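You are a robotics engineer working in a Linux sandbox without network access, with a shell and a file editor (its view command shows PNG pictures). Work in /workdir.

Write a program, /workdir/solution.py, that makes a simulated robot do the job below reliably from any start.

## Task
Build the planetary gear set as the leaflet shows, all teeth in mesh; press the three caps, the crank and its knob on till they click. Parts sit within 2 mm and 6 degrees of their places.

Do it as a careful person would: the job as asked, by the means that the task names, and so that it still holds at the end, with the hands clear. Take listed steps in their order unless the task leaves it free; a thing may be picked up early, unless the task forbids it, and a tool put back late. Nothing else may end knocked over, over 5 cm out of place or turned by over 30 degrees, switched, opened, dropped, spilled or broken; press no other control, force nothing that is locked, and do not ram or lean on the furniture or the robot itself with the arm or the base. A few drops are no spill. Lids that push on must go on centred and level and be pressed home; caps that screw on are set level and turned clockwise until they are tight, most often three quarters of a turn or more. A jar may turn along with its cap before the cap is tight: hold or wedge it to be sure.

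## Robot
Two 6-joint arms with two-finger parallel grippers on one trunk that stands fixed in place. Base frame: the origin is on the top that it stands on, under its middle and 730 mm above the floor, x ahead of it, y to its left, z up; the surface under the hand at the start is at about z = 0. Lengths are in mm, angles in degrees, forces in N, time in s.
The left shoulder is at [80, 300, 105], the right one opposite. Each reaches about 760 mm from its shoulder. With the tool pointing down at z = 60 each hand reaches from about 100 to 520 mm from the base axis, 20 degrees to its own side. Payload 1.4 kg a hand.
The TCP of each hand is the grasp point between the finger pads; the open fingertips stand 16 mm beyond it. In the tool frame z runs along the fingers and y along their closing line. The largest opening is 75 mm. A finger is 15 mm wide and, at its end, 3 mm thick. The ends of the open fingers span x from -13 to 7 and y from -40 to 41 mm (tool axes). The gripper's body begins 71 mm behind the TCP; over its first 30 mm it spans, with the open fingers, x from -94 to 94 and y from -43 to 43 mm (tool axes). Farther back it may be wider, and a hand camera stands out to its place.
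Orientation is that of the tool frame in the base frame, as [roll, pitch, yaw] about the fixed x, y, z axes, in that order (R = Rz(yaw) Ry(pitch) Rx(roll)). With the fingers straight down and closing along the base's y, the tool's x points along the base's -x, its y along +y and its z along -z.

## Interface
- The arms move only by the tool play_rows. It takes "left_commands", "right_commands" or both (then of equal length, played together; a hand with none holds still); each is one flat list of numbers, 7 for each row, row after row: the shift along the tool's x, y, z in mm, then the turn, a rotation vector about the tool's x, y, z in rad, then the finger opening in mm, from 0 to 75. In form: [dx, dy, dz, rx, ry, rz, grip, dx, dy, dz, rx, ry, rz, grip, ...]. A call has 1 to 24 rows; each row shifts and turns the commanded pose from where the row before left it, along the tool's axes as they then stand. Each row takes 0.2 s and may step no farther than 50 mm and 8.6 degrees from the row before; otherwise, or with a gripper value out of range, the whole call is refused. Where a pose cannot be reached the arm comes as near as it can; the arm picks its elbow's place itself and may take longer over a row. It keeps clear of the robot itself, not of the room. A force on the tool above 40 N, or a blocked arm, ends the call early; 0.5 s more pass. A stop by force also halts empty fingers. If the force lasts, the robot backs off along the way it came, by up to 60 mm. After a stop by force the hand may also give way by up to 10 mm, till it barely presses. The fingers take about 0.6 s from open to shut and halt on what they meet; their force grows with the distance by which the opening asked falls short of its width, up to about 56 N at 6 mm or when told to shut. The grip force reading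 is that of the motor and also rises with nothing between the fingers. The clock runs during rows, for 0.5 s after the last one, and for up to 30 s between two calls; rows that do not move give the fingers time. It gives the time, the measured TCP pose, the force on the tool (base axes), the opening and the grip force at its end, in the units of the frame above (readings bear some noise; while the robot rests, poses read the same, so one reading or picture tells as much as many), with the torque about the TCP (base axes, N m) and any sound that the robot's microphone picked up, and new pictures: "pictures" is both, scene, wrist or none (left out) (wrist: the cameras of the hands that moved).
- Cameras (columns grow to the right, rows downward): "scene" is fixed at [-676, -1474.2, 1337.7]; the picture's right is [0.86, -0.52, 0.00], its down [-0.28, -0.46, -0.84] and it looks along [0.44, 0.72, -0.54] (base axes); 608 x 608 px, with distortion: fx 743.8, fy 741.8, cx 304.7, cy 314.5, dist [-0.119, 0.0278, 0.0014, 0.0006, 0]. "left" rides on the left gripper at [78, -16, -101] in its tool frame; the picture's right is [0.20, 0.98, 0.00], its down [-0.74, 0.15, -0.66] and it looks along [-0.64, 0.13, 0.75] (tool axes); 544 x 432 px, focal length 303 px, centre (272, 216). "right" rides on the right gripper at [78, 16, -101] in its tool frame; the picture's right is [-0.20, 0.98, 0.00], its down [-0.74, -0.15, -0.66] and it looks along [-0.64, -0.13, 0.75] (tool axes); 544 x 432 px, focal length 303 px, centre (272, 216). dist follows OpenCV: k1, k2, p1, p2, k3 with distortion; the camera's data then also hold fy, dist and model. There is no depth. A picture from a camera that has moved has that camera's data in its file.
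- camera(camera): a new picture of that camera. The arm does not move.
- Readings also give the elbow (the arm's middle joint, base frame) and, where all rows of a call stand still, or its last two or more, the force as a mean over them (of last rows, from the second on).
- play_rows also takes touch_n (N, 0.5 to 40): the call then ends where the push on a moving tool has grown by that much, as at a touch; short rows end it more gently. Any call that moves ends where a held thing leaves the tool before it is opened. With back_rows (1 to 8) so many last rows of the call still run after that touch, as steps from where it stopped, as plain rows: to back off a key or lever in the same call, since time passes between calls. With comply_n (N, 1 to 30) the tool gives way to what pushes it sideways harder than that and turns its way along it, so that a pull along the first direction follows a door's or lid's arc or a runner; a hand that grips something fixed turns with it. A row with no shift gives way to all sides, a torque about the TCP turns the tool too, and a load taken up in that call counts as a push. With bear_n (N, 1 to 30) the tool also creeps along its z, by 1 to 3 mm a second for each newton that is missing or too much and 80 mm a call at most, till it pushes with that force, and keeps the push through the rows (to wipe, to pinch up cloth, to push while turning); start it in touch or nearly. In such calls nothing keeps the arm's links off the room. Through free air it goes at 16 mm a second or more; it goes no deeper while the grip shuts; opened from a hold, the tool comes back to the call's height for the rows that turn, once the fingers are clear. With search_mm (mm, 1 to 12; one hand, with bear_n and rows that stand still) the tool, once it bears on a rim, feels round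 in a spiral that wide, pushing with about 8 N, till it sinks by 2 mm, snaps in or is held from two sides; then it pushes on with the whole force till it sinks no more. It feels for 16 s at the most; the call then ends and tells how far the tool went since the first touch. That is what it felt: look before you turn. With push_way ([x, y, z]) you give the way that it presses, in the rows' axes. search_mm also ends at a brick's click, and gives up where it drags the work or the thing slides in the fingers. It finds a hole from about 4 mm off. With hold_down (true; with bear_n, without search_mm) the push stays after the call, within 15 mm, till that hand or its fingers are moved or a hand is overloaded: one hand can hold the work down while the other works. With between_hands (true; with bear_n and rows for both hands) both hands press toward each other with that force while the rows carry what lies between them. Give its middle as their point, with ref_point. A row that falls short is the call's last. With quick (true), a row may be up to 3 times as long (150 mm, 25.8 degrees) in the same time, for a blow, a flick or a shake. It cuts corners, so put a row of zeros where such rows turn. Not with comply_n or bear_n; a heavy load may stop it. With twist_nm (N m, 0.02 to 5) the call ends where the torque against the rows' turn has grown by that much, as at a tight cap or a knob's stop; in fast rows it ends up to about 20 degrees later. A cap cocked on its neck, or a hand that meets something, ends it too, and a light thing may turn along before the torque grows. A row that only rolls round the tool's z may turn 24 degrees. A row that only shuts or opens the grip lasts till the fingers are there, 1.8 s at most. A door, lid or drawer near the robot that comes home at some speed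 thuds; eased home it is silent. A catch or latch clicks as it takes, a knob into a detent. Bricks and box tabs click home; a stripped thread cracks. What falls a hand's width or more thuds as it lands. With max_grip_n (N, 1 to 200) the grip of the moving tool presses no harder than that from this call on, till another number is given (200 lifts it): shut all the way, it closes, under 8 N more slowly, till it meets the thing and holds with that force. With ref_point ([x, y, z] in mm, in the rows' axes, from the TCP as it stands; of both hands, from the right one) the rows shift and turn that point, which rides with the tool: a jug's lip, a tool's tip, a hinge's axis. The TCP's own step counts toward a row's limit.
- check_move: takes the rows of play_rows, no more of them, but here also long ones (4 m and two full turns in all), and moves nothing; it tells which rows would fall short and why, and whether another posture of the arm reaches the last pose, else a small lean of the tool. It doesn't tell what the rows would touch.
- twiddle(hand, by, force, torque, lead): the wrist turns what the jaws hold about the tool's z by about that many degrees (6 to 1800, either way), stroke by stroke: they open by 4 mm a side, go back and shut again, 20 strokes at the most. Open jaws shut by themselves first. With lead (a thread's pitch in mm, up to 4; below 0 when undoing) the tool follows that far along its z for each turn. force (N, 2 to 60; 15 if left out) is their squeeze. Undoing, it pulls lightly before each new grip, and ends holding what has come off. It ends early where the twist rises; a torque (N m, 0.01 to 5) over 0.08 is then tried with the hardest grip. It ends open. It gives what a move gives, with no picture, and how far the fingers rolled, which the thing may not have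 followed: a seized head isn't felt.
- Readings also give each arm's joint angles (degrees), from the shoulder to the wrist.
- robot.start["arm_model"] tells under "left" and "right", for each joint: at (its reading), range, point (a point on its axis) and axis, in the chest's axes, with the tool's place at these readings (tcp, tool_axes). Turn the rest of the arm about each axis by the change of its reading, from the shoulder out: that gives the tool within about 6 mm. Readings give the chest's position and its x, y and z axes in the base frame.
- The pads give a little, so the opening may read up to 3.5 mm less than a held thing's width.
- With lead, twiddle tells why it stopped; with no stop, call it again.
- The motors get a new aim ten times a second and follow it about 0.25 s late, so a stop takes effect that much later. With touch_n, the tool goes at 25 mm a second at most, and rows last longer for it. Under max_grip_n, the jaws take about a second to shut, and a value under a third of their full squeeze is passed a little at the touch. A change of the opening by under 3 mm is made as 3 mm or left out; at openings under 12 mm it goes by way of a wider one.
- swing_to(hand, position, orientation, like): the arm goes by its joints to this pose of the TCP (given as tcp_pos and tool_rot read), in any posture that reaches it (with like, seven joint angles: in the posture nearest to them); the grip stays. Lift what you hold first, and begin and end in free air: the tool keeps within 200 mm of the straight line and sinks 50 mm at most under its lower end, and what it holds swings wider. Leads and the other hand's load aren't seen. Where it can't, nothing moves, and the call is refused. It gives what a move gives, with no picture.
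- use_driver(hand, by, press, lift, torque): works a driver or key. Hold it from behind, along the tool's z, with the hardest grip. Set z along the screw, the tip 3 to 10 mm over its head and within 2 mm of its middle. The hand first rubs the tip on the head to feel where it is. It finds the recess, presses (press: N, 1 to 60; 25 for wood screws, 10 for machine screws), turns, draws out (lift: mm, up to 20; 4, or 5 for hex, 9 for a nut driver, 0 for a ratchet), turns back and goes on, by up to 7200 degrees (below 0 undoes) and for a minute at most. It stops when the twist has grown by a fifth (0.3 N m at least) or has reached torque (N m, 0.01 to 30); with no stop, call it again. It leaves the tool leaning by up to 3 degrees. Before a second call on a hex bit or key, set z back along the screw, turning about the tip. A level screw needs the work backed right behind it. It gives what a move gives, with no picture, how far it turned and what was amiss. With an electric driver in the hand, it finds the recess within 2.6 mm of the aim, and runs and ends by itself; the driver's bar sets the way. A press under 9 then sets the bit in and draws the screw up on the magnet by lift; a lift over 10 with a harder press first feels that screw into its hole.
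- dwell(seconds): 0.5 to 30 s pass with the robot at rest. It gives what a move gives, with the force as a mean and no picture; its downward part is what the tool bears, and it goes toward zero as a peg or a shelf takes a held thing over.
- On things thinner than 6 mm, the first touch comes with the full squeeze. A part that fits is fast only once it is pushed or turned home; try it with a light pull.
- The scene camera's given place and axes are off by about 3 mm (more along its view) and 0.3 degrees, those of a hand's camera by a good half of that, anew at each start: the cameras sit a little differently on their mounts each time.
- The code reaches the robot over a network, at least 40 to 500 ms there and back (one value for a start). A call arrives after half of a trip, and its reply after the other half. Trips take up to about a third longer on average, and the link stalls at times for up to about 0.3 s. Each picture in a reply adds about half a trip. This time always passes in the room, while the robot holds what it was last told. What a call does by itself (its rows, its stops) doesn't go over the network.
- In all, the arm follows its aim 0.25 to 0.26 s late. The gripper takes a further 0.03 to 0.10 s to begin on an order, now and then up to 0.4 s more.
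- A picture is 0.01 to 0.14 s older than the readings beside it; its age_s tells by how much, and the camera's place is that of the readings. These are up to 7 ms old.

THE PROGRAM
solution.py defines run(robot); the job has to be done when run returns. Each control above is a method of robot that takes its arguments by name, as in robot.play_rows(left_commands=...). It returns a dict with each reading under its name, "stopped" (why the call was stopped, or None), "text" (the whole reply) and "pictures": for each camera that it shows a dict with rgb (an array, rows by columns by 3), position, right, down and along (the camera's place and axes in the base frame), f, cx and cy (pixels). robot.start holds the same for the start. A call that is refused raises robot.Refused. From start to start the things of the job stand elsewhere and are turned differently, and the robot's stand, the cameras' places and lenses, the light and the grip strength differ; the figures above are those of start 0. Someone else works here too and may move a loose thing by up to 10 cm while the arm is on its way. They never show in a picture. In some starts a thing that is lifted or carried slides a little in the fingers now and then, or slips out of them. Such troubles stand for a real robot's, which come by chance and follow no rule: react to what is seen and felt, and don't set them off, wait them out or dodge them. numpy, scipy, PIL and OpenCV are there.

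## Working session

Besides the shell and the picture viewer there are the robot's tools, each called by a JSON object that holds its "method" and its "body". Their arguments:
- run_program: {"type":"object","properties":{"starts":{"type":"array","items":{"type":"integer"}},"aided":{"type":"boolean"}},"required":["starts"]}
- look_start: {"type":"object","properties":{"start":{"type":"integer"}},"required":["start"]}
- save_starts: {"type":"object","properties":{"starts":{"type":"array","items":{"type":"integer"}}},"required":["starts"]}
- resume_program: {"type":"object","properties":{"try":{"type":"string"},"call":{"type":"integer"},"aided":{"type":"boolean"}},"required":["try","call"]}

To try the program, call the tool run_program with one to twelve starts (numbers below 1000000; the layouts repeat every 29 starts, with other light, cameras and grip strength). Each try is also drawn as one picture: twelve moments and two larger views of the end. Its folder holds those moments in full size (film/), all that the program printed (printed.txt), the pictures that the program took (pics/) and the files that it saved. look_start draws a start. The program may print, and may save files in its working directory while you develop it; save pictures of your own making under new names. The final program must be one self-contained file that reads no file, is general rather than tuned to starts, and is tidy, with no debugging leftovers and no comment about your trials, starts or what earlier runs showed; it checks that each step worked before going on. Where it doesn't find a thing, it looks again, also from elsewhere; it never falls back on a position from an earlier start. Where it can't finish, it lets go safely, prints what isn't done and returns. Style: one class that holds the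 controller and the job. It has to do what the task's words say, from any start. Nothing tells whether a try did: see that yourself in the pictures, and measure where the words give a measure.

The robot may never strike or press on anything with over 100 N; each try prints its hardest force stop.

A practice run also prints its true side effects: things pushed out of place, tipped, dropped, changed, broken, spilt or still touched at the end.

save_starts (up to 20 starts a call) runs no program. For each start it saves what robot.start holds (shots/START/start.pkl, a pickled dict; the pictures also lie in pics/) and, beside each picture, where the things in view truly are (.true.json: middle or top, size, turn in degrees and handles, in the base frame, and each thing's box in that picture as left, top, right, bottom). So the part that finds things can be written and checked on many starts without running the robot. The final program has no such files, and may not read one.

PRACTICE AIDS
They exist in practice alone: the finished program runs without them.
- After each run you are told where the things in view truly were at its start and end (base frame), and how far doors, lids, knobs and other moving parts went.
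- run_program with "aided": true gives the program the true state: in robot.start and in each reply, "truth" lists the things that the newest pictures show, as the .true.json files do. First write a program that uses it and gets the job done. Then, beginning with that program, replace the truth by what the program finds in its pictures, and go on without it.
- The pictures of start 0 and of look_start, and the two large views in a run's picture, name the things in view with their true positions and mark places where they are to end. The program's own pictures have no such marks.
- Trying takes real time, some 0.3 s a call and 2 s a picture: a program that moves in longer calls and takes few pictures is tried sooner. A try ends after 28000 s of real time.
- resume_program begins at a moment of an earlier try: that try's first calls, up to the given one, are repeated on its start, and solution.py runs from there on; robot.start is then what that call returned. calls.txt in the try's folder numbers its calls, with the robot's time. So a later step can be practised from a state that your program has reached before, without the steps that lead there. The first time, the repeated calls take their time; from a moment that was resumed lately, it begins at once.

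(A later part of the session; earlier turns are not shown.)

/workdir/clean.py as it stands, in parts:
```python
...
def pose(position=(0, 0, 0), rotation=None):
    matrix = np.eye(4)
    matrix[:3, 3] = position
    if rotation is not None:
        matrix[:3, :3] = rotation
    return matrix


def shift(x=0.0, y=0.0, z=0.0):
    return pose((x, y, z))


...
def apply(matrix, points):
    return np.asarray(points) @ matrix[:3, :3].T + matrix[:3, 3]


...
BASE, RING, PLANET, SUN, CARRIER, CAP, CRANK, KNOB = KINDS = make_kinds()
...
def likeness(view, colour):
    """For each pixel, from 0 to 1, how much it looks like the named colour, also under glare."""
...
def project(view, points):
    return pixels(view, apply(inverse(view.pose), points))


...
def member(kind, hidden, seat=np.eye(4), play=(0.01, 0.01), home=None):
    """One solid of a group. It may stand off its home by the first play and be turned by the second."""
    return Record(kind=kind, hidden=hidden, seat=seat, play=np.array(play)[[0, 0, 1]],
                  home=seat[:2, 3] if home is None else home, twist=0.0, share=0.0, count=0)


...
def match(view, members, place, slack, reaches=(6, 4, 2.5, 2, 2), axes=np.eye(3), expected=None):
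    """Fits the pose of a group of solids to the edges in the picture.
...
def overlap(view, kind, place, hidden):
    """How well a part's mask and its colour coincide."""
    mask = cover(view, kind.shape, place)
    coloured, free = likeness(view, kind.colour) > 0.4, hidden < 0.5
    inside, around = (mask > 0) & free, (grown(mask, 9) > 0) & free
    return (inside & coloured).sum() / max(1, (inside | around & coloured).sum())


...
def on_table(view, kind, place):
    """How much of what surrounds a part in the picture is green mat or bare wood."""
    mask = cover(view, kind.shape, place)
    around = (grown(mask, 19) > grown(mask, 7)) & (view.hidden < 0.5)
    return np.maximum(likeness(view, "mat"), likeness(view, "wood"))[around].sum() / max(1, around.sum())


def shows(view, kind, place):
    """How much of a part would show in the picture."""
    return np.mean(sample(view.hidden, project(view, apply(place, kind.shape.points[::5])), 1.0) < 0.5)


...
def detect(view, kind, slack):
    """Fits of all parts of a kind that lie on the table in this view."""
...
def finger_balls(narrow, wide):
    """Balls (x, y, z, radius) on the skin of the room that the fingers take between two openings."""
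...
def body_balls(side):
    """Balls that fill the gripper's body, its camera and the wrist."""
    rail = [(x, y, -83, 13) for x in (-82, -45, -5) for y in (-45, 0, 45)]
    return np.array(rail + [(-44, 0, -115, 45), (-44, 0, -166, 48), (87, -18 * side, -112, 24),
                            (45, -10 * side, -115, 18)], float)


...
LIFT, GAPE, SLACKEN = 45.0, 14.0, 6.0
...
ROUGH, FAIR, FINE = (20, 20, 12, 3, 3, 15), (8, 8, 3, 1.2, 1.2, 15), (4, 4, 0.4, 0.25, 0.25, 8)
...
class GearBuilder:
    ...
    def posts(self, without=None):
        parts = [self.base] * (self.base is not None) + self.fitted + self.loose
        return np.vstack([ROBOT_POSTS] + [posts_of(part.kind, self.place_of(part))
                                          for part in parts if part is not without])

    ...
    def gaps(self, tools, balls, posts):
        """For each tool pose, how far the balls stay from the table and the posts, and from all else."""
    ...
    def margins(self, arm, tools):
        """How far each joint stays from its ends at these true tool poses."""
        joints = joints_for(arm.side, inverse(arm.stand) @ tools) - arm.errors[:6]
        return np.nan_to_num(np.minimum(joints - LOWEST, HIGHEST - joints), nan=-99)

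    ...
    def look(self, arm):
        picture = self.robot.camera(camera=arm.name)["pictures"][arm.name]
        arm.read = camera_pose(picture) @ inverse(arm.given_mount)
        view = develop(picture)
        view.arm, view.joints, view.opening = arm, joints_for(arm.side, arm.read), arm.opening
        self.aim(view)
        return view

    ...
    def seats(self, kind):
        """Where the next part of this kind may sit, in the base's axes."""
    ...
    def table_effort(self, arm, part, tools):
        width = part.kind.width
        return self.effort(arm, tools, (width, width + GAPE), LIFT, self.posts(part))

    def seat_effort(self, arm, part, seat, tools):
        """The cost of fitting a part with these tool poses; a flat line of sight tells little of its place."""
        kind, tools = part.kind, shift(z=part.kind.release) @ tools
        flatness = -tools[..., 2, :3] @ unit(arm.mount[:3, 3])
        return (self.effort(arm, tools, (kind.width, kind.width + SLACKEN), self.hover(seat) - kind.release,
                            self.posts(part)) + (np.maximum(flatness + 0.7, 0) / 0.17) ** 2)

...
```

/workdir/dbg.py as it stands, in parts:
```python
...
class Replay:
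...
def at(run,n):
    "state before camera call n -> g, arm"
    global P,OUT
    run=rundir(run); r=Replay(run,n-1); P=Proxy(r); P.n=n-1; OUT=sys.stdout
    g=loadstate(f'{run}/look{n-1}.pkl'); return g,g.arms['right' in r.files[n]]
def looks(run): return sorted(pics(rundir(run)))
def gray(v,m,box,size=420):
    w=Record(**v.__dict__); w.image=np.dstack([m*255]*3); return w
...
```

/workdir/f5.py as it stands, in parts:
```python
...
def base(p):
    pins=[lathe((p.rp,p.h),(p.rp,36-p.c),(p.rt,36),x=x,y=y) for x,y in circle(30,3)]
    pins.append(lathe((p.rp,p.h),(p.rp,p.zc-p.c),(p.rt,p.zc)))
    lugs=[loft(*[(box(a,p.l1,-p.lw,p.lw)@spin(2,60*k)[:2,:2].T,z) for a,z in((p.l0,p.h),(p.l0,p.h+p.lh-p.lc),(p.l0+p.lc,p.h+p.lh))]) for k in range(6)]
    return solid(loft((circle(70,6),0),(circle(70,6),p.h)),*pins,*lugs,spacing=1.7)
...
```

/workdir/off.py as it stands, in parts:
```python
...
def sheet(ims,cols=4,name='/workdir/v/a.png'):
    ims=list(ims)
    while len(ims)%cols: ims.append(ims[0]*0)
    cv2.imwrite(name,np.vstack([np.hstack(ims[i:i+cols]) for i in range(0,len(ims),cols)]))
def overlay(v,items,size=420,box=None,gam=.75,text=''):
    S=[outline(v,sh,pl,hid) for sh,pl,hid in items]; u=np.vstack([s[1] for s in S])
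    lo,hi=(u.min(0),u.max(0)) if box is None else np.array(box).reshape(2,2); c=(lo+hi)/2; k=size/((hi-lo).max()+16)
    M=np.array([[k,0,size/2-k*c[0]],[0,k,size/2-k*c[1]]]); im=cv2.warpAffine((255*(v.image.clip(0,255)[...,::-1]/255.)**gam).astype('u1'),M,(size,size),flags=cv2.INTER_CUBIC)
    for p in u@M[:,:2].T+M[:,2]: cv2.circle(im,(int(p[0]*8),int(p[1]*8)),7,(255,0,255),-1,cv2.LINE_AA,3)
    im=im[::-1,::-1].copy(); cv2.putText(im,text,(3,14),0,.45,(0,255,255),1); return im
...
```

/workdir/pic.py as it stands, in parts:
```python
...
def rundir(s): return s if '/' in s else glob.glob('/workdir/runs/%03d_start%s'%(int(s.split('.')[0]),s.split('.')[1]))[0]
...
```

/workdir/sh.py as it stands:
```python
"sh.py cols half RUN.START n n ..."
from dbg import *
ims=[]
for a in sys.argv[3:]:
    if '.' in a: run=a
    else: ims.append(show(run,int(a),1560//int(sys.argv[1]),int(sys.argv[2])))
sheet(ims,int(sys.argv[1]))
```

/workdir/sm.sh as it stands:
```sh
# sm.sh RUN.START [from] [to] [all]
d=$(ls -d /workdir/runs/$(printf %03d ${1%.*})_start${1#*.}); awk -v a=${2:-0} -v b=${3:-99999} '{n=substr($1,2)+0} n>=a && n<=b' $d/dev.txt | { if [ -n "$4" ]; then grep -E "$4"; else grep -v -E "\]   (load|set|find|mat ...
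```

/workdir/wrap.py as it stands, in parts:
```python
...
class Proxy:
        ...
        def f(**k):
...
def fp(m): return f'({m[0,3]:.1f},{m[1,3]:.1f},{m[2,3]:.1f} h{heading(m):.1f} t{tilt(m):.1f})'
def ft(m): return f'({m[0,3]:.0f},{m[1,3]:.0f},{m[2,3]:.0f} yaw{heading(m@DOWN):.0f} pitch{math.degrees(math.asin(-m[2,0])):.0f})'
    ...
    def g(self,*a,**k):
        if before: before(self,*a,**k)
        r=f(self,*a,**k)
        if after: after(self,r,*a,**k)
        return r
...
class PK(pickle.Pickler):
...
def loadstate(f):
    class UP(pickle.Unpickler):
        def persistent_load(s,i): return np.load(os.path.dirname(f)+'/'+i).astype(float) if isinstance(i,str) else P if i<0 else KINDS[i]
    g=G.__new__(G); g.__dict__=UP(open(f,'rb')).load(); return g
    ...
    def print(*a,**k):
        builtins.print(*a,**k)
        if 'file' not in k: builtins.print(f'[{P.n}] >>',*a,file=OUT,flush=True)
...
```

View /workdir/v/a.png

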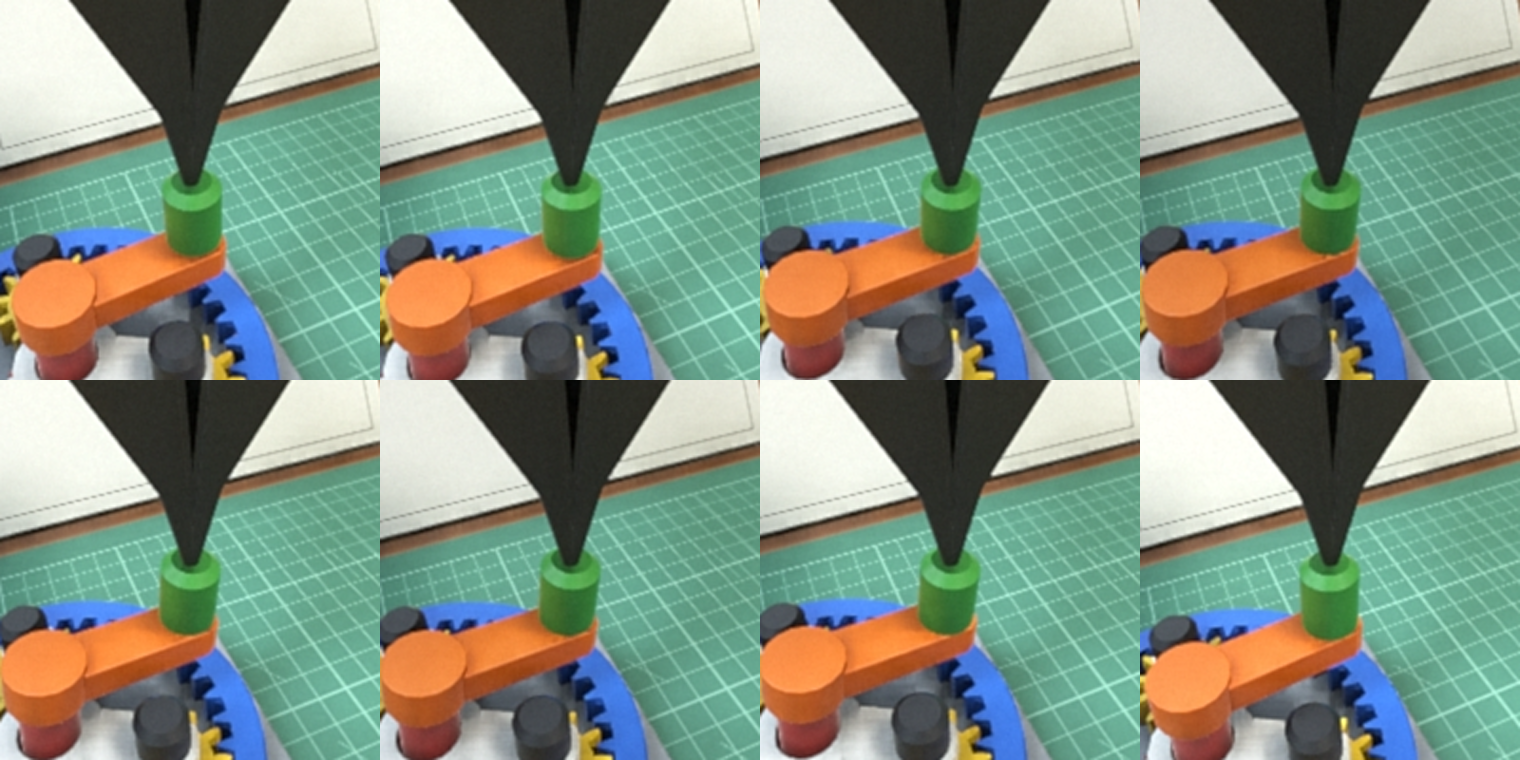

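```bash
cd /workdir; for s in 9 10 11 12 13 15; do echo == $s; grep -B14 -E "did not go on|not line up" runs/023_start$s/dev.txt | grep -E "lined|lowered|>>" | sed 's/^\(.\{1,140\}\).*/\1/' | head -24; done
```

```text
== 9
[421 576]   lined (0.0,0.0,41.5 h-88.7 t0.0) (384,-8,69 yaw-76 pitch-8) [-0.22 -0.16  9.97 -0.11 -0.13 -0.16]
[431 596]   lowered 7.3 [ 1.68  2.46  7.26  0.49 -0.08  3.29]
[432] >> Setback: the crank did not go on.
== 10
[249] >> Setback: the planet gear does not line up.
[459 644]   lined (-15.0,26.0,29.7 h-165.0 t0.0) (330,13,56 yaw-130 pitch-0) [ 0.31  0.17  8.25  0.07 -0.01  0.07]
[468 663]   lowered 6.8 [ 1.02  0.15  7.76 -0.28 -0.48 -0.14]
[469] >> Setback: the pin cap did not go on.
== 11
[353] >> Setback: the pin cap does not line up.
[398] >> Setback: the pin cap does not line up.
== 12
[273 365]   lined (0.0,0.0,20.0 h120.0 t0.0) (405,76,61 yaw-28 pitch5) [ 0.04  0.19 24.56 -0.07  0.08 -0.05]
[283 384]   lowered 22.7 [ 0.4   1.53 21.77 -0.18 -0.32  0.26]
[284] >> Setback: the planet carrier did not go on.
[706] >> Setback: the crank knob does not line up.
== 13
[221 380]   lined (0.0,0.0,8.0 h-30.7 t0.0) (399,253,64 yaw98 pitch-0) [-0.15  0.15 22.61  0.13  0.02  0.11]
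[231 403]   lowered 19.4 [ 3.45 -1.09 19.7  -0.43 -0.86  0.12]
[232] >> Setback: the sun gear did not go on.
== 15
[191 285]   lined (30.0,0.0,8.0 h103.2 t0.0) (480,140,59 yaw0 pitch20) [ 0.27 -0.15 30.89 -0.13 -0.06  0.02]
[201 305]   lowered 26.6 [ 3.57 -0.84 26.84 -0.28 -0.66 -0.06]
[202] >> Setback: the planet gear did not go on.
[224 327]   lined (30.0,0.0,8.0 h103.3 t0.0) (479,138,57 yaw0 pitch20) [-0.2  -0.1  29.82 -0.04 -0.04  0.09]
[234 348]   lowered 27.3 [ 2.06 -0.28 27.6  -0.31 -0.25  0.28]
[235] >> Setback: the planet gear did not go on.
[559 797]   lined (0.0,0.0,41.5 h151.4 t0.0) (453,139,69 yaw-19 pitch6) [ 0.07  0.19  9.69 -0.08 -0.04  0.07]
[568 817]   lowered 3.2 [-1.59  0.98  3.98  0.2  -0.13 -0.1 ]
[569] >> Setback: the crank did not go on.
[608 856]   lined (0.0,0.0,41.5 h148.7 t0.0) (453,138,69 yaw-22 pitch5) [-0.   -0.11  9.6   0.06  0.13 -0.21]
[618 877]   lowered 3.3 [-1.64  1.01  3.78  0.06 -0.18 -0.11]
[619] >> Setback: the crank did not go on.
[658 917]   lined (0.0,0.0,41.5 h146.7 t0.0) (454,138,69 yaw-23 pitch6) [ 0.2   0.02  9.73  0.03 -0.07  0.1 ]
[668 937]   lowered 3.5 [-1.36  0.91  4.16  0.38  0.31 -0.37]
[669] >> Setback: the crank did not go on.
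[689 958]   lined (0.0,0.0,41.5 h146.7 t0.0) (453,139,71 yaw-23 pitch5) [-0.49  0.35 10.96 -0.13  0.03  0.23]
[700 979]   lowered 3.0 [-1.68  0.48  3.72  0.16 -0.3  -0.23]
[701] >> Setback: the crank did not go on.
[716 995]   lined (0.0,0.0,41.5 h145.6 t0.0) (455,139,69 yaw-24 pitch5) [0.09 0.1  9.66 0.04 0.   0.11]
[726 1016]   lowered 3.4 [-2.16 -0.06  3.65  0.13 -0.03 -0.08]
[727] >> Setback: the crank did not go on.
[765 1054]   lined (0.0,0.0,41.5 h145.5 t0.0) (454,137,69 yaw-25 pitch6) [ 0.22 -0.58  9.19  0.26 -0.14 -0.1 ]
[775 1074]   lowered 3.3 [-1.71 -0.02  3.51  0.47  0.09 -0.19]
[776] >> Setback: the crank did not go on.
```

```bash
cd /workdir && cat > lastlook.py <<'E'
"overlay + residuals of looks: RUN.START n ..."
E
python sh.py 5 50 23.9 421 434 23.10 459 471 23.12 273 286 23.13 221 234 23.15 191 204 559 571 810 23.10 249 23.11 353
```

```text
(no output)
```

View /workdir/v/a.png

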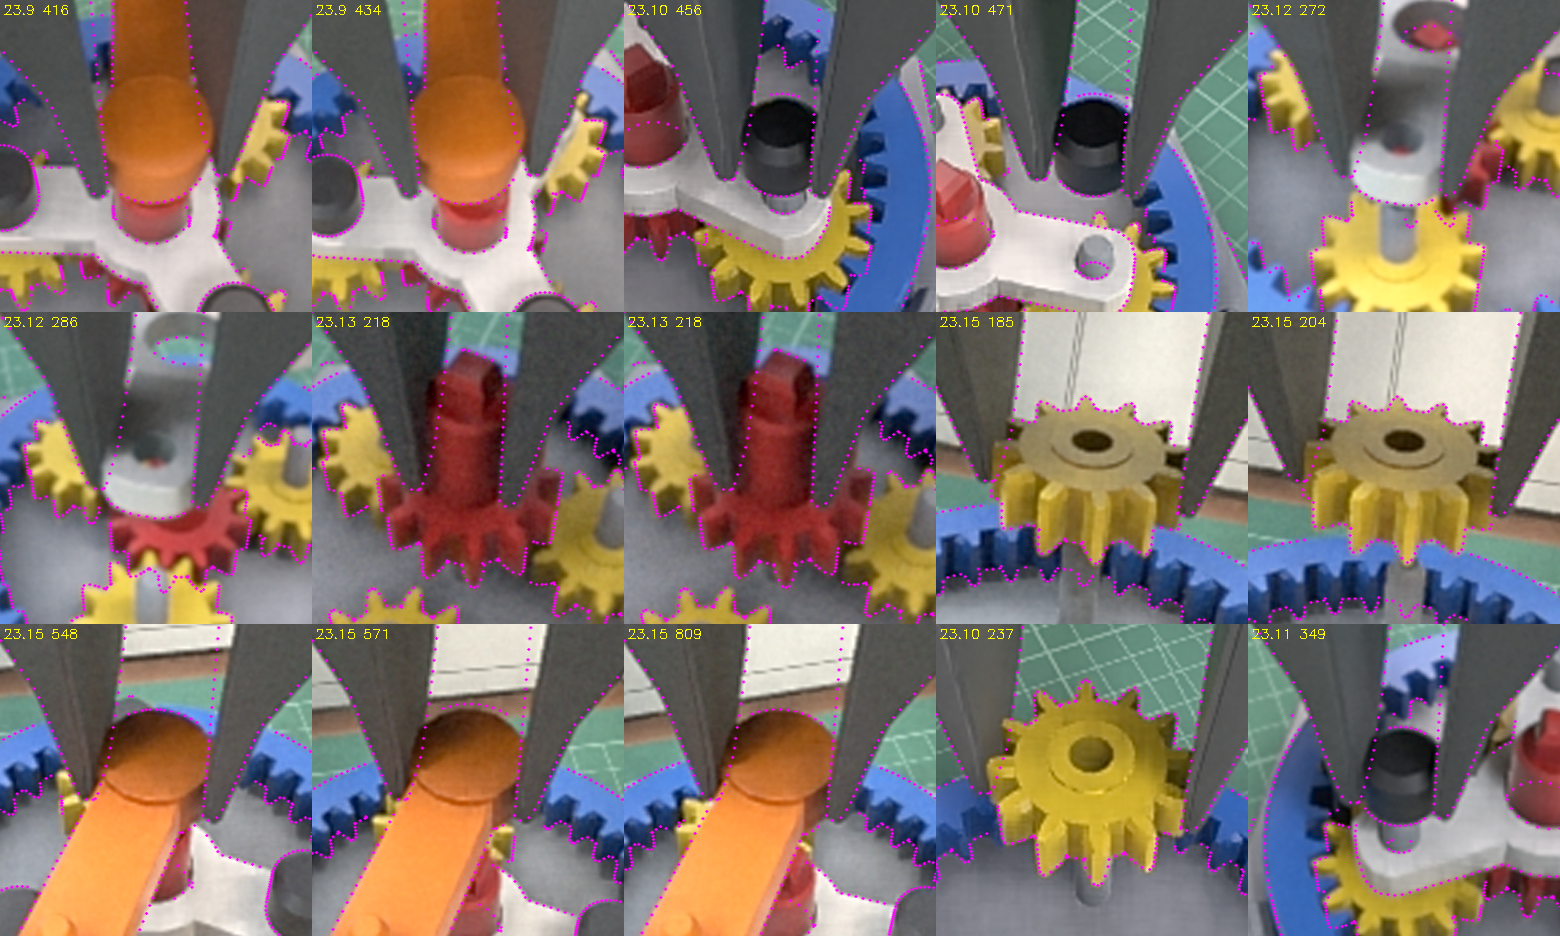

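```bash
cd /workdir && cat > tr.py <<'E'
"tr.py RUN.START a b: tool path relative to call a"
import sys,pickle,numpy as np
from pic import rundir
from scipy.spatial.transform import Rotation as R
np.set_printoptions(precision=1,suppress=True,floatmode='fixed')
A=sys.argv[1:]
while A:
    L=pickle.load(open(rundir(A[0])+'/log.pkl','rb')); a,b=int(A[1]),int(A[2]); print('==',A[0]); A=A[3:]
    h='left' if 'left_commands' in L[a]['_args'] else 'right'
    def P(e):
        r=R.from_euler('xyz',e[h+'_tool_rot'],degrees=True); return np.array(e[h+'_tcp_pos'])+r.apply([0,0,14]),r
    p0,r0=P(L[a])
    for i in range(a-int(0),b+1):
        e=L[i]
        if e['_name']!='play_rows': print(i,'cam'); continue
        p,r=P(e); c=np.array(e['_args'][h+'_commands']).reshape(-1,7)
        print(i,len(c),'cmd',r.apply(c[:,:3].sum(0)),'tip',p-p0,'rot',(r*r0.inv()).as_rotvec(degrees=True),'F',e[h+'_wrist_force'])
E
python tr.py 23.13 221 231 23.15 191 197 23.10 459 465 23.12 273 279 23.15 559 568 23.10 238 249
```

```text
== 23.13
221 1 cmd [0.4 0.2 0.3] tip [0.0 0.0 0.0] rot [0.0 0.0 0.0] F [-0.1, -0.4, 0.3]
222 3 cmd [-0.1 -0.2 -6.8] tip [ 1.5  1.0 -3.2] rot [-0.2 -0.2  0.0] F [-2.4, -1.1, 0.8]
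223 2 cmd [-0.7 -0.6 -3.2] tip [ 1.4 -0.2 -3.3] rot [-0.3 -0.5 -0.2] F [1.2, -0.3, 5.9]
224 18 cmd [ 0.0 -0.0  0.0] tip [ 2.5 -1.2 -3.3] rot [-0.5 -0.6 -0.4] F [-0.2, -0.9, 5.4]
225 1 cmd [-0.9  0.7 -0.1] tip [ 2.6 -0.9 -3.4] rot [-0.5 -0.7 -0.4] F [1.5, 0.6, 5.7]
226 18 cmd [ 0.0 -0.1  0.0] tip [ 3.1 -0.7 -3.2] rot [-0.7 -0.9 -0.4] F [-2.2, 0.4, 2.7]
227 1 cmd [-0.7  0.1  0.1] tip [ 3.0 -1.4 -3.3] rot [-0.6 -0.9 -0.3] F [1.1, -0.3, 5.0]
228 18 cmd [ 0.0 -0.2  0.0] tip [ 3.1 -1.2 -3.3] rot [-0.4 -0.5 -0.4] F [2.4, 0.2, 4.6]
229 1 cmd [-0.4  0.3 -0.1] tip [ 2.9 -1.8 -3.2] rot [-0.5 -1.0 -0.1] F [-3.1, 0.8, 1.5]
230 1 cmd [-0.0  0.5  0.1] tip [ 3.1 -0.9 -3.2] rot [-0.5 -0.9  0.0] F [-0.9, -0.2, 2.5]
231 1 cmd [ 3.8 -1.3  5.4] tip [ 3.4 -1.0 -2.9] rot [-0.5 -0.9  0.0] F [1.3, -0.5, 1.6]
== 23.15
191 1 cmd [-0.5 -0.3 -0.0] tip [0.0 0.0 0.0] rot [0.0 0.0 0.0] F [-0.3, 0.6, 1.2]
192 3 cmd [-0.0 -0.1 -6.3] tip [ 0.8  0.2 -3.8] rot [ 0.0 -0.1  0.0] F [0.0, 0.5, 0.6]
193 2 cmd [-0.4 -0.2 -3.8] tip [ 0.8 -0.0 -3.9] rot [-0.1 -0.2 -0.0] F [2.3, -1.6, 5.1]
194 18 cmd [ 0.0 -0.0  0.0] tip [ 3.1 -0.2 -3.6] rot [-0.3 -0.8 -0.1] F [4.0, -2.5, 3.6]
195 1 cmd [-1.3  0.1  0.0] tip [ 2.4 -0.9 -3.8] rot [-0.2 -0.6 -0.2] F [-2.3, 0.9, 0.2]
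196 18 cmd [ 0.1 -0.1  0.0] tip [ 2.2 -1.2 -3.8] rot [-0.2 -0.8 -0.4] F [-0.4, 0.7, 0.1]
197 1 cmd [-0.2  0.5 -0.2] tip [ 2.1 -1.3 -3.8] rot [-0.1 -0.8 -0.0] F [-1.5, 0.7, 0.2]
== 23.10
459 1 cmd [-0.1 -0.2  0.2] tip [0.0 0.0 0.0] rot [0.0 0.0 0.0] F [0.0, -0.3, -0.8]
460 4 cmd [ 0.0 -0.1 -7.9] tip [ 0.9 -0.0 -1.1] rot [-0.1 -0.4  0.0] F [1.2, -1.7, 4.9]
461 18 cmd [ 0.0 -0.0  0.0] tip [ 1.2  0.1 -0.6] rot [-0.6 -0.8 -0.3] F [-0.4, 1.2, 1.4]
462 1 cmd [-0.5 -0.1 -1.1] tip [ 1.5  0.2 -0.8] rot [-0.1 -0.5 -0.3] F [0.8, -2.4, 2.8]
463 18 cmd [ 0.0 -0.1  0.0] tip [ 1.7 -0.2 -0.5] rot [-0.6 -0.6  0.0] F [3.2, -4.1, 4.4]
464 1 cmd [-0.6  0.1  0.2] tip [ 1.3 -0.6 -0.7] rot [-0.2 -0.5 -0.1] F [1.5, -1.6, 2.6]
465 18 cmd [ 0.0 -0.2  0.0] tip [ 0.5 -0.8 -1.2] rot [-0.3 -0.4 -0.2] F [-1.0, 2.3, 1.8]
== 23.12
273 1 cmd [ 0.1 -0.0 -0.5] tip [0.0 0.0 0.0] rot [0.0 0.0 0.0] F [-0.3, 0.4, 0.0]
274 3 cmd [-0.1 -0.3 -6.0] tip [ 0.9 -0.7 -2.0] rot [-0.2 -0.3  0.0] F [1.5, -1.9, 3.3]
275 1 cmd [-0.5  0.2 -1.8] tip [ 0.9 -0.8 -2.3] rot [-0.4 -0.6  0.0] F [2.3, -1.6, 3.6]
276 18 cmd [ 0.1 -0.1  0.0] tip [ 1.1 -1.9 -2.2] rot [-0.5 -0.8 -0.4] F [-1.2, 1.2, 1.6]
277 1 cmd [-0.3  0.7  0.0] tip [ 1.3 -1.5 -2.1] rot [-0.4 -0.7 -0.1] F [-2.0, 0.7, 1.3]
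278 18 cmd [ 0.2 -0.2  0.0] tip [ 1.4 -0.4 -2.3] rot [-0.5 -0.4 -0.2] F [-1.5, 0.8, 0.6]
279 1 cmd [-0.3 -0.4 -0.2] tip [ 0.7 -1.4 -2.0] rot [-0.2 -0.5  0.2] F [-1.9, 1.2, 0.6]
== 23.15
559 1 cmd [0.0 0.5 0.0] tip [0.0 0.0 0.0] rot [0.0 0.0 0.0] F [0.2, 0.0, -0.1]
560 4 cmd [ 0.1 -0.2 -7.6] tip [ 0.3 -0.6 -1.4] rot [-0.2 -0.3 -0.1] F [2.2, -0.4, 4.8]
561 18 cmd [ 0.0 -0.0  0.0] tip [-1.6  0.6 -5.2] rot [ 0.1  0.3 -0.4] F [5.7, -2.7, 0.6]
562 2 cmd [ 0.8 -0.4 -3.7] tip [-2.3  0.1 -6.6] rot [ 0.4  0.3 -0.2] F [-0.9, -0.2, 1.7]
563 18 cmd [ 0.0 -0.1 -0.0] tip [-2.2  0.0 -6.2] rot [ 0.6  0.1 -0.4] F [4.6, -1.6, 3.6]
564 1 cmd [ 0.7  0.1 -0.0] tip [-1.7  1.0 -6.3] rot [ 0.3  0.3 -0.1] F [-2.8, 1.1, 0.9]
565 18 cmd [ 0.0 -0.2 -0.0] tip [-1.2  0.5 -6.3] rot [ 0.3  0.1 -0.1] F [0.1, 0.5, 2.6]
566 1 cmd [-0.1 -0.2 -0.0] tip [-1.1  0.7 -6.2] rot [ 0.3  0.1 -0.1] F [-0.6, -0.7, 1.7]
567 1 cmd [-0.1 -0.2 -2.0] tip [-1.3  0.6 -6.5] rot [ 0.2 -0.1 -0.1] F [2.5, -0.5, 4.5]
568 1 cmd [-1.9  1.2  4.6] tip [-1.6  0.8 -5.7] rot [ 0.3 -0.1 -0.2] F [0.2, -0.5, 0.1]
== 23.10
238 1 cmd [ 0.2  1.0 -0.8] tip [0.0 0.0 0.0] rot [0.0 0.0 0.0] F [-1.1, 2.4, -1.8]
239 1 cmd [-0.1 -0.8  1.1] tip [ 0.5 -1.1  1.6] rot [-0.1 -0.1 -0.1] F [2.2, -3.2, 1.1]
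240 1 cmd [-0.4  0.2 -0.4] tip [ 0.3 -1.3  1.3] rot [-0.1 -0.1 -0.1] F [-1.1, 1.0, -0.9]
241 1 cmd [-0.2  0.3 -0.1] tip [-0.7 -0.1 -2.5] rot [0.1 0.0 0.1] F [1.6, -1.8, 0.8]
242 1 cmd [ 0.5 -0.6  2.3] tip [-0.9 -0.7 -0.0] rot [ 0.2 -0.1  0.0] F [0.0, 0.3, -0.7]
243 1 cmd [ 0.4 -0.0 -0.0] tip [-0.6 -0.5 -0.2] rot [ 0.1 -0.1 -0.0] F [-1.5, -0.4, -0.3]
244 1 cmd [ 0.1 -0.1  0.2] tip [-0.5 -0.5 -0.2] rot [ 0.1 -0.1 -0.0] F [-0.5, 1.1, -1.2]
245 1 cmd [ 0.0 -0.1  0.2] tip [-0.5 -0.5 -0.2] rot [ 0.1 -0.1 -0.0] F [-0.1, 0.5, -0.8]
246 1 cmd [ 0.0 -0.1  0.2] tip [ 0.4 -2.5  3.3] rot [-0.3 -0.3  0.0] F [-0.2, 2.0, -0.6]
247 1 cmd [-0.5  1.2 -2.0] tip [-1.1 -0.0 -1.5] rot [ 0.3  0.2 -0.0] F [-3.5, 6.6, -2.0]
248 1 cmd [ 0.6 -0.7  1.7] tip [-0.2 -2.0  1.7] rot [-0.0 -0.4 -0.1] F [3.3, -4.8, 1.5]
249 1 cmd [-0.1  0.8 -0.9] tip [-0.2 -1.0  0.4] rot [ 0.1 -0.2  0.0] F [0.2, -0.8, 0.5]
```

```bash
cd /workdir && W=130 sh sm.sh 23.13 0 9999 "crank \(|PLAN crank|base|>>" | head -30;  W=130 sh sm.sh 23.11 0 9999 "knob \(" | head -6; W=130 sh sm.sh 23.12 730 9999 "knob \(" | head -6; W=130 sh sm.sh 23.8 0 640 "cap \(|>>" | head -50
```

```text
[28 58]     base (401.3,256.4 h23.1) 3.64 [ 0.31 -0.31]
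[28 58]     crank (146.8,287.5 h-77.2) 1.55 
[232] >> Setback: the sun did not go on.
[396] >> Setback: no hand can take the crank to its place.
[426 741]     base (400.9,255.8 h23.8) 3.64 [ 1.94 -1.94]
[426 741]     crank (672.6,349.9 h50.1) 0.15 
[426] >> Setback: no hand can take the crank to its place.
[455 812]     base (400.4,253.8 h23.6) 3.64 [ 1.94 -1.94]
[455 812]     crank (147.0,286.0 h-77.0) 1.97 
[455] >> Setback: no hand can take the crank to its place.
[484 886]     base (400.9,255.3 h23.9) 3.64 [ 1.94 -1.94]
[484 886]     crank (533.2,-104.3 h-3.6) 0.21 
[484 886] PLAN crank (533.2,-104.3 h-3.6) right (528,-104,17 yaw-4 pitch20) rest (261.9,61.1,0.0 h-3.6)
[488] >> Setback: the crank is no longer there.
[519 986]     base (400.9,253.0 h23.4) 3.64 [ 1.94 -1.94]
[519 986]     crank (147.0,285.4 h-77.4) 1.25 
[519] >> Setback: no hand can take the crank to its place.
[548 1054]     base (405.4,254.3 h23.4) 3.64 [ 1.94 -1.94]
[548 1054]     crank (146.8,285.3 h-77.3) 1.54 
[548] >> Setback: no hand can take the crank to its place.
[577 1129]     base (399.5,258.1 h24.5) 3.64 [ 1.94 -1.94]
[577 1129]     crank (147.0,285.4 h-77.3) 1.24 
[577] >> Setback: no hand can take the crank to its place.
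[606 1200]     base (401.7,259.7 h24.1) 3.64 [ 1.94 -1.94]
[606 1200]     crank (146.5,285.6 h-77.2) 1.61 
[606] >> Setback: no hand can take the crank to its place.
[635 1274]     base (400.6,255.4 h23.5) 3.64 [ 1.94 -1.94]
[635 1274]     crank (365.8,-47.2 h179.2) 0.19 
[635 1274] PLAN crank (365.8,-47.2 h179.2) left (364,-48,18 yaw9 pitch5)
[658] >> Setback: the fingers did not close on the crank.
[28 45]     crank knob (481.5,18.7,7.5 h-18.6 t90.0) 6.77 [ 0.17 -0.17]
[627 788]     crank knob (483.3,19.9,7.5 h-18.4 t90.0) 2.53 [ 0.06 -0.06]
[656 844]     crank knob (486.2,12.6,7.5 h-19.4 t90.0) 6.51 [ 0.16 -0.16]
[685 895]     crank knob (483.9,19.6,7.5 h-18.7 t90.0) 1.71 [ 0.04 -0.04]
[714 952]     crank knob (482.8,12.0,7.5 h-19.4 t90.0) 4.91 [ 0.14 -0.14]
[743 1008]     crank knob (478.0,21.7,7.5 h-19.7 t90.0) 3.11 [ 0.11 -0.11]
[763 1037]     crank knob (451.7,-33.5,7.5 h122.3 t90.0) 4.75 [ 0.09 -0.09]
[792 1094]     crank knob (443.6,-19.2,20.0 h177.7 t180.0) 1.4 [ 0.09 -0.09]
[821 1150]     crank knob (451.0,-31.9,7.5 h122.8 t90.0) 2.84 [ 0.06 -0.06]
[821 1150] PLAN crank knob (451.0,-31.9,7.5 h122.8 t90.0) left (441,-16,17 yaw-57 pitch20)
[867 1232]     crank knob (455.5,-28.3,7.5 h144.8 t90.0) 1.93 [ 0.06 -0.06]
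[896 1290]     crank knob (444.0,-18.2,20.0 h174.2 t180.0) 2.04 [ 0.1 -0.1]
[28 44]     pin cap (380.2,125.4 h0.4) 2.79 
[28 44]     pin cap (310.0,161.4 h0.4) 2.2 
[28 44]     pin cap (612.2,22.7 h-0.6) 0.3 
[264 342] PLAN pin cap (381.1,124.0 h29.2) left (380,123,18 yaw29 pitch-0)
[303 391] PLAN pin cap (309.5,162.4 h22.6) left (308,162,18 yaw23 pitch-0)
[360] >> Setback: no hand can take the pin cap to its place.
[390 504]     pin cap (507.8,-428.5 h5.7) 0.12 
[390 504] PLAN pin cap (507.8,-428.5 h5.7) right (508,-430,18 yaw81 pitch-0)
[397] >> Setback: something is in the way of the right hand.
[397 525] PLAN pin cap (506.5,-427.3 h5.7) right (506,-429,18 yaw81 pitch-0)
[408] >> Setback: something is in the way of the right hand.
[408 534] PLAN pin cap (507.6,-428.0 h5.7) right (507,-429,18 yaw81 pitch-0)
[434] >> Setback: the pin cap is no longer there.
[464 605]     pin cap (601.9,62.5 h8.9) 0.48 
[464] >> Setback: no hand can take the pin cap to its place.
[493 661]     pin cap (428.9,-343.1 h-11.0) 0.25 
[493 661] PLAN pin cap (428.9,-343.1 h-11.0) right (426,-343,18 yaw4 pitch5)
[497 680] PLAN pin cap (496.6,-403.4 h-11.0) right (496,-400,18 yaw94 pitch-25)
[500] >> Setback: the pin cap is no longer there.
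[531 744]     pin cap (623.0,60.6 h7.3) 0.43 
[531] >> Setback: no hand can take the pin cap to its place.
[560 800]     pin cap (602.8,109.6 h-2.6) 0.2 
[560 800] PLAN pin cap (602.8,109.6 h-2.6) left (602,113,17 yaw102 pitch-30)
[564] >> Setback: the pin cap is no longer there.
[594 873]     pin cap (477.8,-59.2 h1.2) 1.34 
[594 873] PLAN pin cap (477.8,-59.2 h1.2) right (478,-59,18 yaw136 pitch-10)
```

```bash
cd /workdir && cat > k3.py <<'E'
import dbg,sys
from dbg import *
def crops(run,state,ns,kind,place,size=150):
    r=rundir(run); ims=[]
    for n in ns:
        dbg.P=Proxy(Replay(r,n-1)); dbg.OUT=open('/dev/null','w'); g=loadstate(f'{r}/state{state}.pkl')
        g2,arm2=at(run,n); dbg.OUT=open('/dev/null','w')
        for a,b in zip(g2.arms,g.arms): a.errors,a.stand,a.mount=b.errors,b.stand,b.mount
        v=g2.look(arm2)
        if shows(v,kind,place)<0.3: continue
        fit=match(v,[member(kind,v.hidden)],place,ROUGH,(10,6,4,2.5,2,2))
        det=[d for d in detect(v,kind,ROUGH) if math.dist(d.pose[:2,3],place[:2,3])<30]
        print(n,arm2.name,'dist %.0f'%math.dist(v.pose[:3,3],place[:3,3]),fit and '%.2f/%d ov %.2f'%(fit.share,fit.count,overlap(v,kind,fit.pose,v.hidden)),[('%.2f tab %.2f'%(d.score,on_table(v,kind,d.pose))) for d in det])
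        c=project(v,apply(place,kind.middle)); h=22 if kind.period==0 else 45; bx=np.r_[c-h,c+h]
        ims.append(overlay(v,[(kind.shape,place,v.hand)],size,bx,text=str(n))); ims.append(overlay(gray(v,likeness(v,kind.colour),bx),[(kind.shape,place,v.hand)],size,bx))
    return ims
if __name__=='__main__':
    L=looks('23.8')
    ims=crops('23.8',28,[n for n in L if n<=28],CAP,shift(478,-59))
    ims+=crops('23.8',390,[n for n in L if 360<n<=390],CAP,shift(478,-59))
    ims+=crops('23.8',594,[n for n in L if 564<n<=594],CAP,shift(478,-59))
    sheet(ims,10)
E
python k3.py
```

```text
4 left dist 417 0.99/79 ov 0.61 []
8 left dist 470 0.62/50 ov 0.57 []
10 left dist 499 0.71/57 ov 0.57 []
12 left dist 556 0.59/47 ov 0.59 []
18 right dist 346 0.87/68 ov 0.63 []
20 right dist 353 0.69/54 ov 0.50 []
22 right dist 445 0.46/37 ov 0.61 []
24 right dist 451 0.51/41 ov 0.57 []
26 right dist 492 0.50/40 ov 0.62 []
367 left dist 376 0.91/73 ov 0.58 []
371 left dist 480 0.54/43 ov 0.64 []
382 right dist 330 0.82/59 ov 0.56 []
567 left dist 494 1.00/80 ov 0.53 []
569 left dist 405 1.00/80 ov 0.68 ['0.68 tab 0.97']
571 left dist 391 1.00/80 ov 0.66 ['0.66 tab 0.97']
582 right dist 415 1.00/80 ov 0.73 ['0.73 tab 0.68']
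586 right dist 363 1.00/80 ov 0.60 []
590 right dist 451 0.90/72 ov 0.48 []
```

View /workdir/v/a.png

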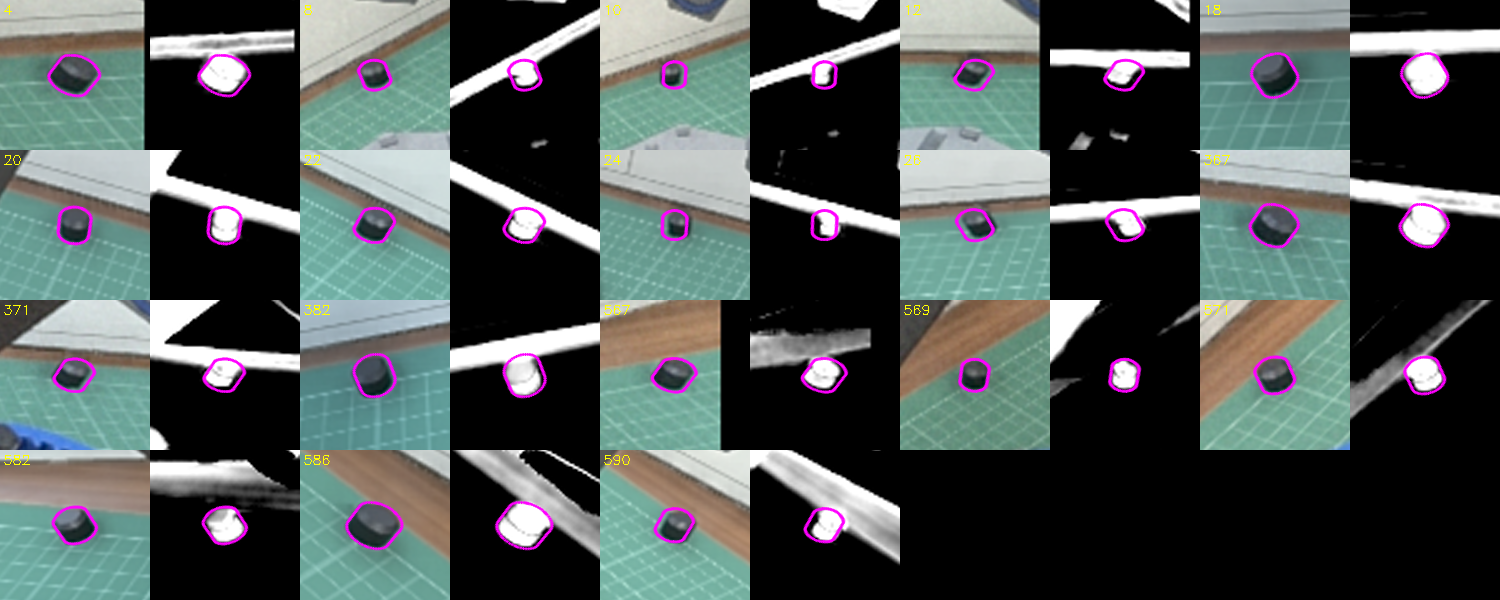

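```bash
cd /workdir && cat > k4.py <<'E'
import dbg,sys
from dbg import *
def diag(run,state,kind):
    r=rundir(run); dbg.P=Proxy(Replay(r,state)); dbg.OUT=open('/dev/null','w'); g=loadstate(f'{r}/state{state}.pkl')
    part=[p for p in g.loose if p.kind is kind][0]; print(run,fp(part.pose))
    for arm in g.arms:
        T=(part.pose@kind.grips).reshape(-1,4,4); m=np.minimum(g.margins(arm,T),g.margins(arm,shift(z=LIFT)@T))
        ok=(np.abs(T[:,2,1])<.15)&(T[:,2,2]<-.3); T,m=T[ok],m[ok]
        tips,tr=g.gaps(T,finger_balls(kind.width,kind.width+GAPE),g.posts(part)); body,br=g.gaps(T,body_balls(arm.side),g.posts(part))
        sc=np.minimum(np.minimum(m.min(1)-2.5,(body-2)/2),(tips-.3)*3); c=g.table_effort(arm,part,T)
        for i in np.argsort(-sc)[:4]: print('  ',arm.name,ft(T[i]),'margin %.0f J%d tips %.1f body %.0f room %.0f cost %.1f'%(m[i].min(),m[i].argmin()+1,tips[i],body[i],min(tr[i],br[i]),c[i]))
    gives=np.array([np.min([g.seat_effort(arm,part,seat,g.base.pose@seat@kind.grips) for seat in g.seats(kind)],axis=(0,1)) for arm in g.arms])
    print('  gives',gives.round(0)); return g
if __name__=='__main__':
    diag('23.13',396,CRANK); diag('23.11',596,KNOB) if 0 else 0
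    import glob; print(sorted(int(f.split('state')[1][:-4]) for f in glob.glob(rundir('23.11')+'/state*')))
    diag('23.11',627,KNOB)
E
python k4.py; python pic.py 3 0.95 23.13 2 12 14 26 24 413
```

```text
23.13 (147.0,285.6,0.0 h-77.1 t0.0)
   left (148,281,17 yaw-77 pitch-30) margin 12 J4 tips -5.1 body -30 room 229 cost inf
   left (149,282,17 yaw-67 pitch-30) margin 11 J4 tips -4.2 body -31 room 229 cost inf
   left (148,282,18 yaw-67 pitch-25) margin 12 J4 tips -4.3 body -36 room 244 cost inf
   left (148,283,18 yaw-67 pitch-20) margin 13 J4 tips -5.1 body -39 room 254 cost inf
   right (151,277,13 yaw113 pitch50) margin 46 J3 tips -3.6 body -12 room 193 cost inf
   right (150,278,14 yaw113 pitch45) margin 36 J3 tips -7.5 body -21 room 196 cost inf
   right (149,277,13 yaw103 pitch50) margin 52 J3 tips -8.6 body -20 room 199 cost inf
   right (148,283,18 yaw-67 pitch-20) margin -28 J6 tips -5.1 body -3 room 254 cost inf
  gives [[inf inf inf  1.  0.  0.  0.  0.  0.  1.  2.  3.  5.  8. 12. 16. 20. inf inf  2.  0.  0.  0.  0.  0.  0.  1.  2.  3.  5.  8. 12. 16. 20. inf  2.  1.  0.  0.  0.  0.  0.  0.  1.  2.  3.  5.  8. 12.
  16. 20.  4.  4.  4. inf inf inf inf inf inf inf inf inf inf inf inf inf inf  2.  1.  1.  1.  1.  1.  2.  3. inf inf inf inf inf inf inf inf inf  2.  1.  1.  0.  0.  0.  0.  0.  1.  2.  4. inf inf
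  inf inf inf inf]
 [inf inf inf inf inf inf inf inf inf inf inf inf inf inf inf inf 21. inf inf inf inf inf inf inf inf inf inf inf inf inf inf inf inf 21. inf inf inf inf inf inf inf inf inf inf inf inf inf inf inf
  inf 21. inf inf inf inf inf inf inf inf inf inf inf inf inf inf inf inf inf inf inf inf inf inf inf inf inf inf inf inf inf inf inf inf inf inf inf inf inf inf inf inf inf inf inf inf inf inf inf
  inf inf inf inf]]
[28, 62, 63, 108, 109, 145, 146, 173, 209, 210, 262, 263, 300, 301, 353, 398, 427, 440, 441, 494, 495, 558, 559, 597, 598, 627, 656, 685, 714, 743, 772, 801, 830, 859, 888, 917, 946, 975]
23.11 (483.3,19.9,7.5 h-18.4 t90.0)
   left (498,15,18 yaw162 pitch0) margin -45 J6 tips 3.2 body 54 room -12 cost inf
   left (499,15,18 yaw162 pitch5) margin -99 J2 tips 2.6 body 63 room -23 cost inf
   left (500,14,18 yaw162 pitch10) margin -99 J2 tips 2.1 body 72 room -24 cost inf
   left (501,14,18 yaw162 pitch15) margin -99 J2 tips 1.7 body 79 room -24 cost inf
   right (498,15,18 yaw162 pitch0) margin -99 J2 tips 3.2 body 54 room -4 cost inf
   right (499,15,18 yaw162 pitch5) margin -99 J2 tips 2.6 body 63 room -16 cost inf
   right (500,14,18 yaw162 pitch10) margin -99 J2 tips 2.1 body 72 room -24 cost inf
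   right (501,14,18 yaw162 pitch15) margin -99 J2 tips 1.7 body 79 room -24 cost inf
  gives [[inf inf inf inf 13.  9.  7.  6.  5.  4.  3.  3.  2.  1.  1.  0.  0.  0.  0.  0.  0.  1.  2.  3.  5.  8. 11. 15. 20. 25. 31. 39. inf inf inf inf inf]
 [inf inf inf inf inf inf inf  7.  6.  4.  4.  3.  5. inf inf inf inf inf inf inf inf inf inf inf  5.  8. 11. 15. 20. 25. 31. 39. inf inf inf inf inf]]
```

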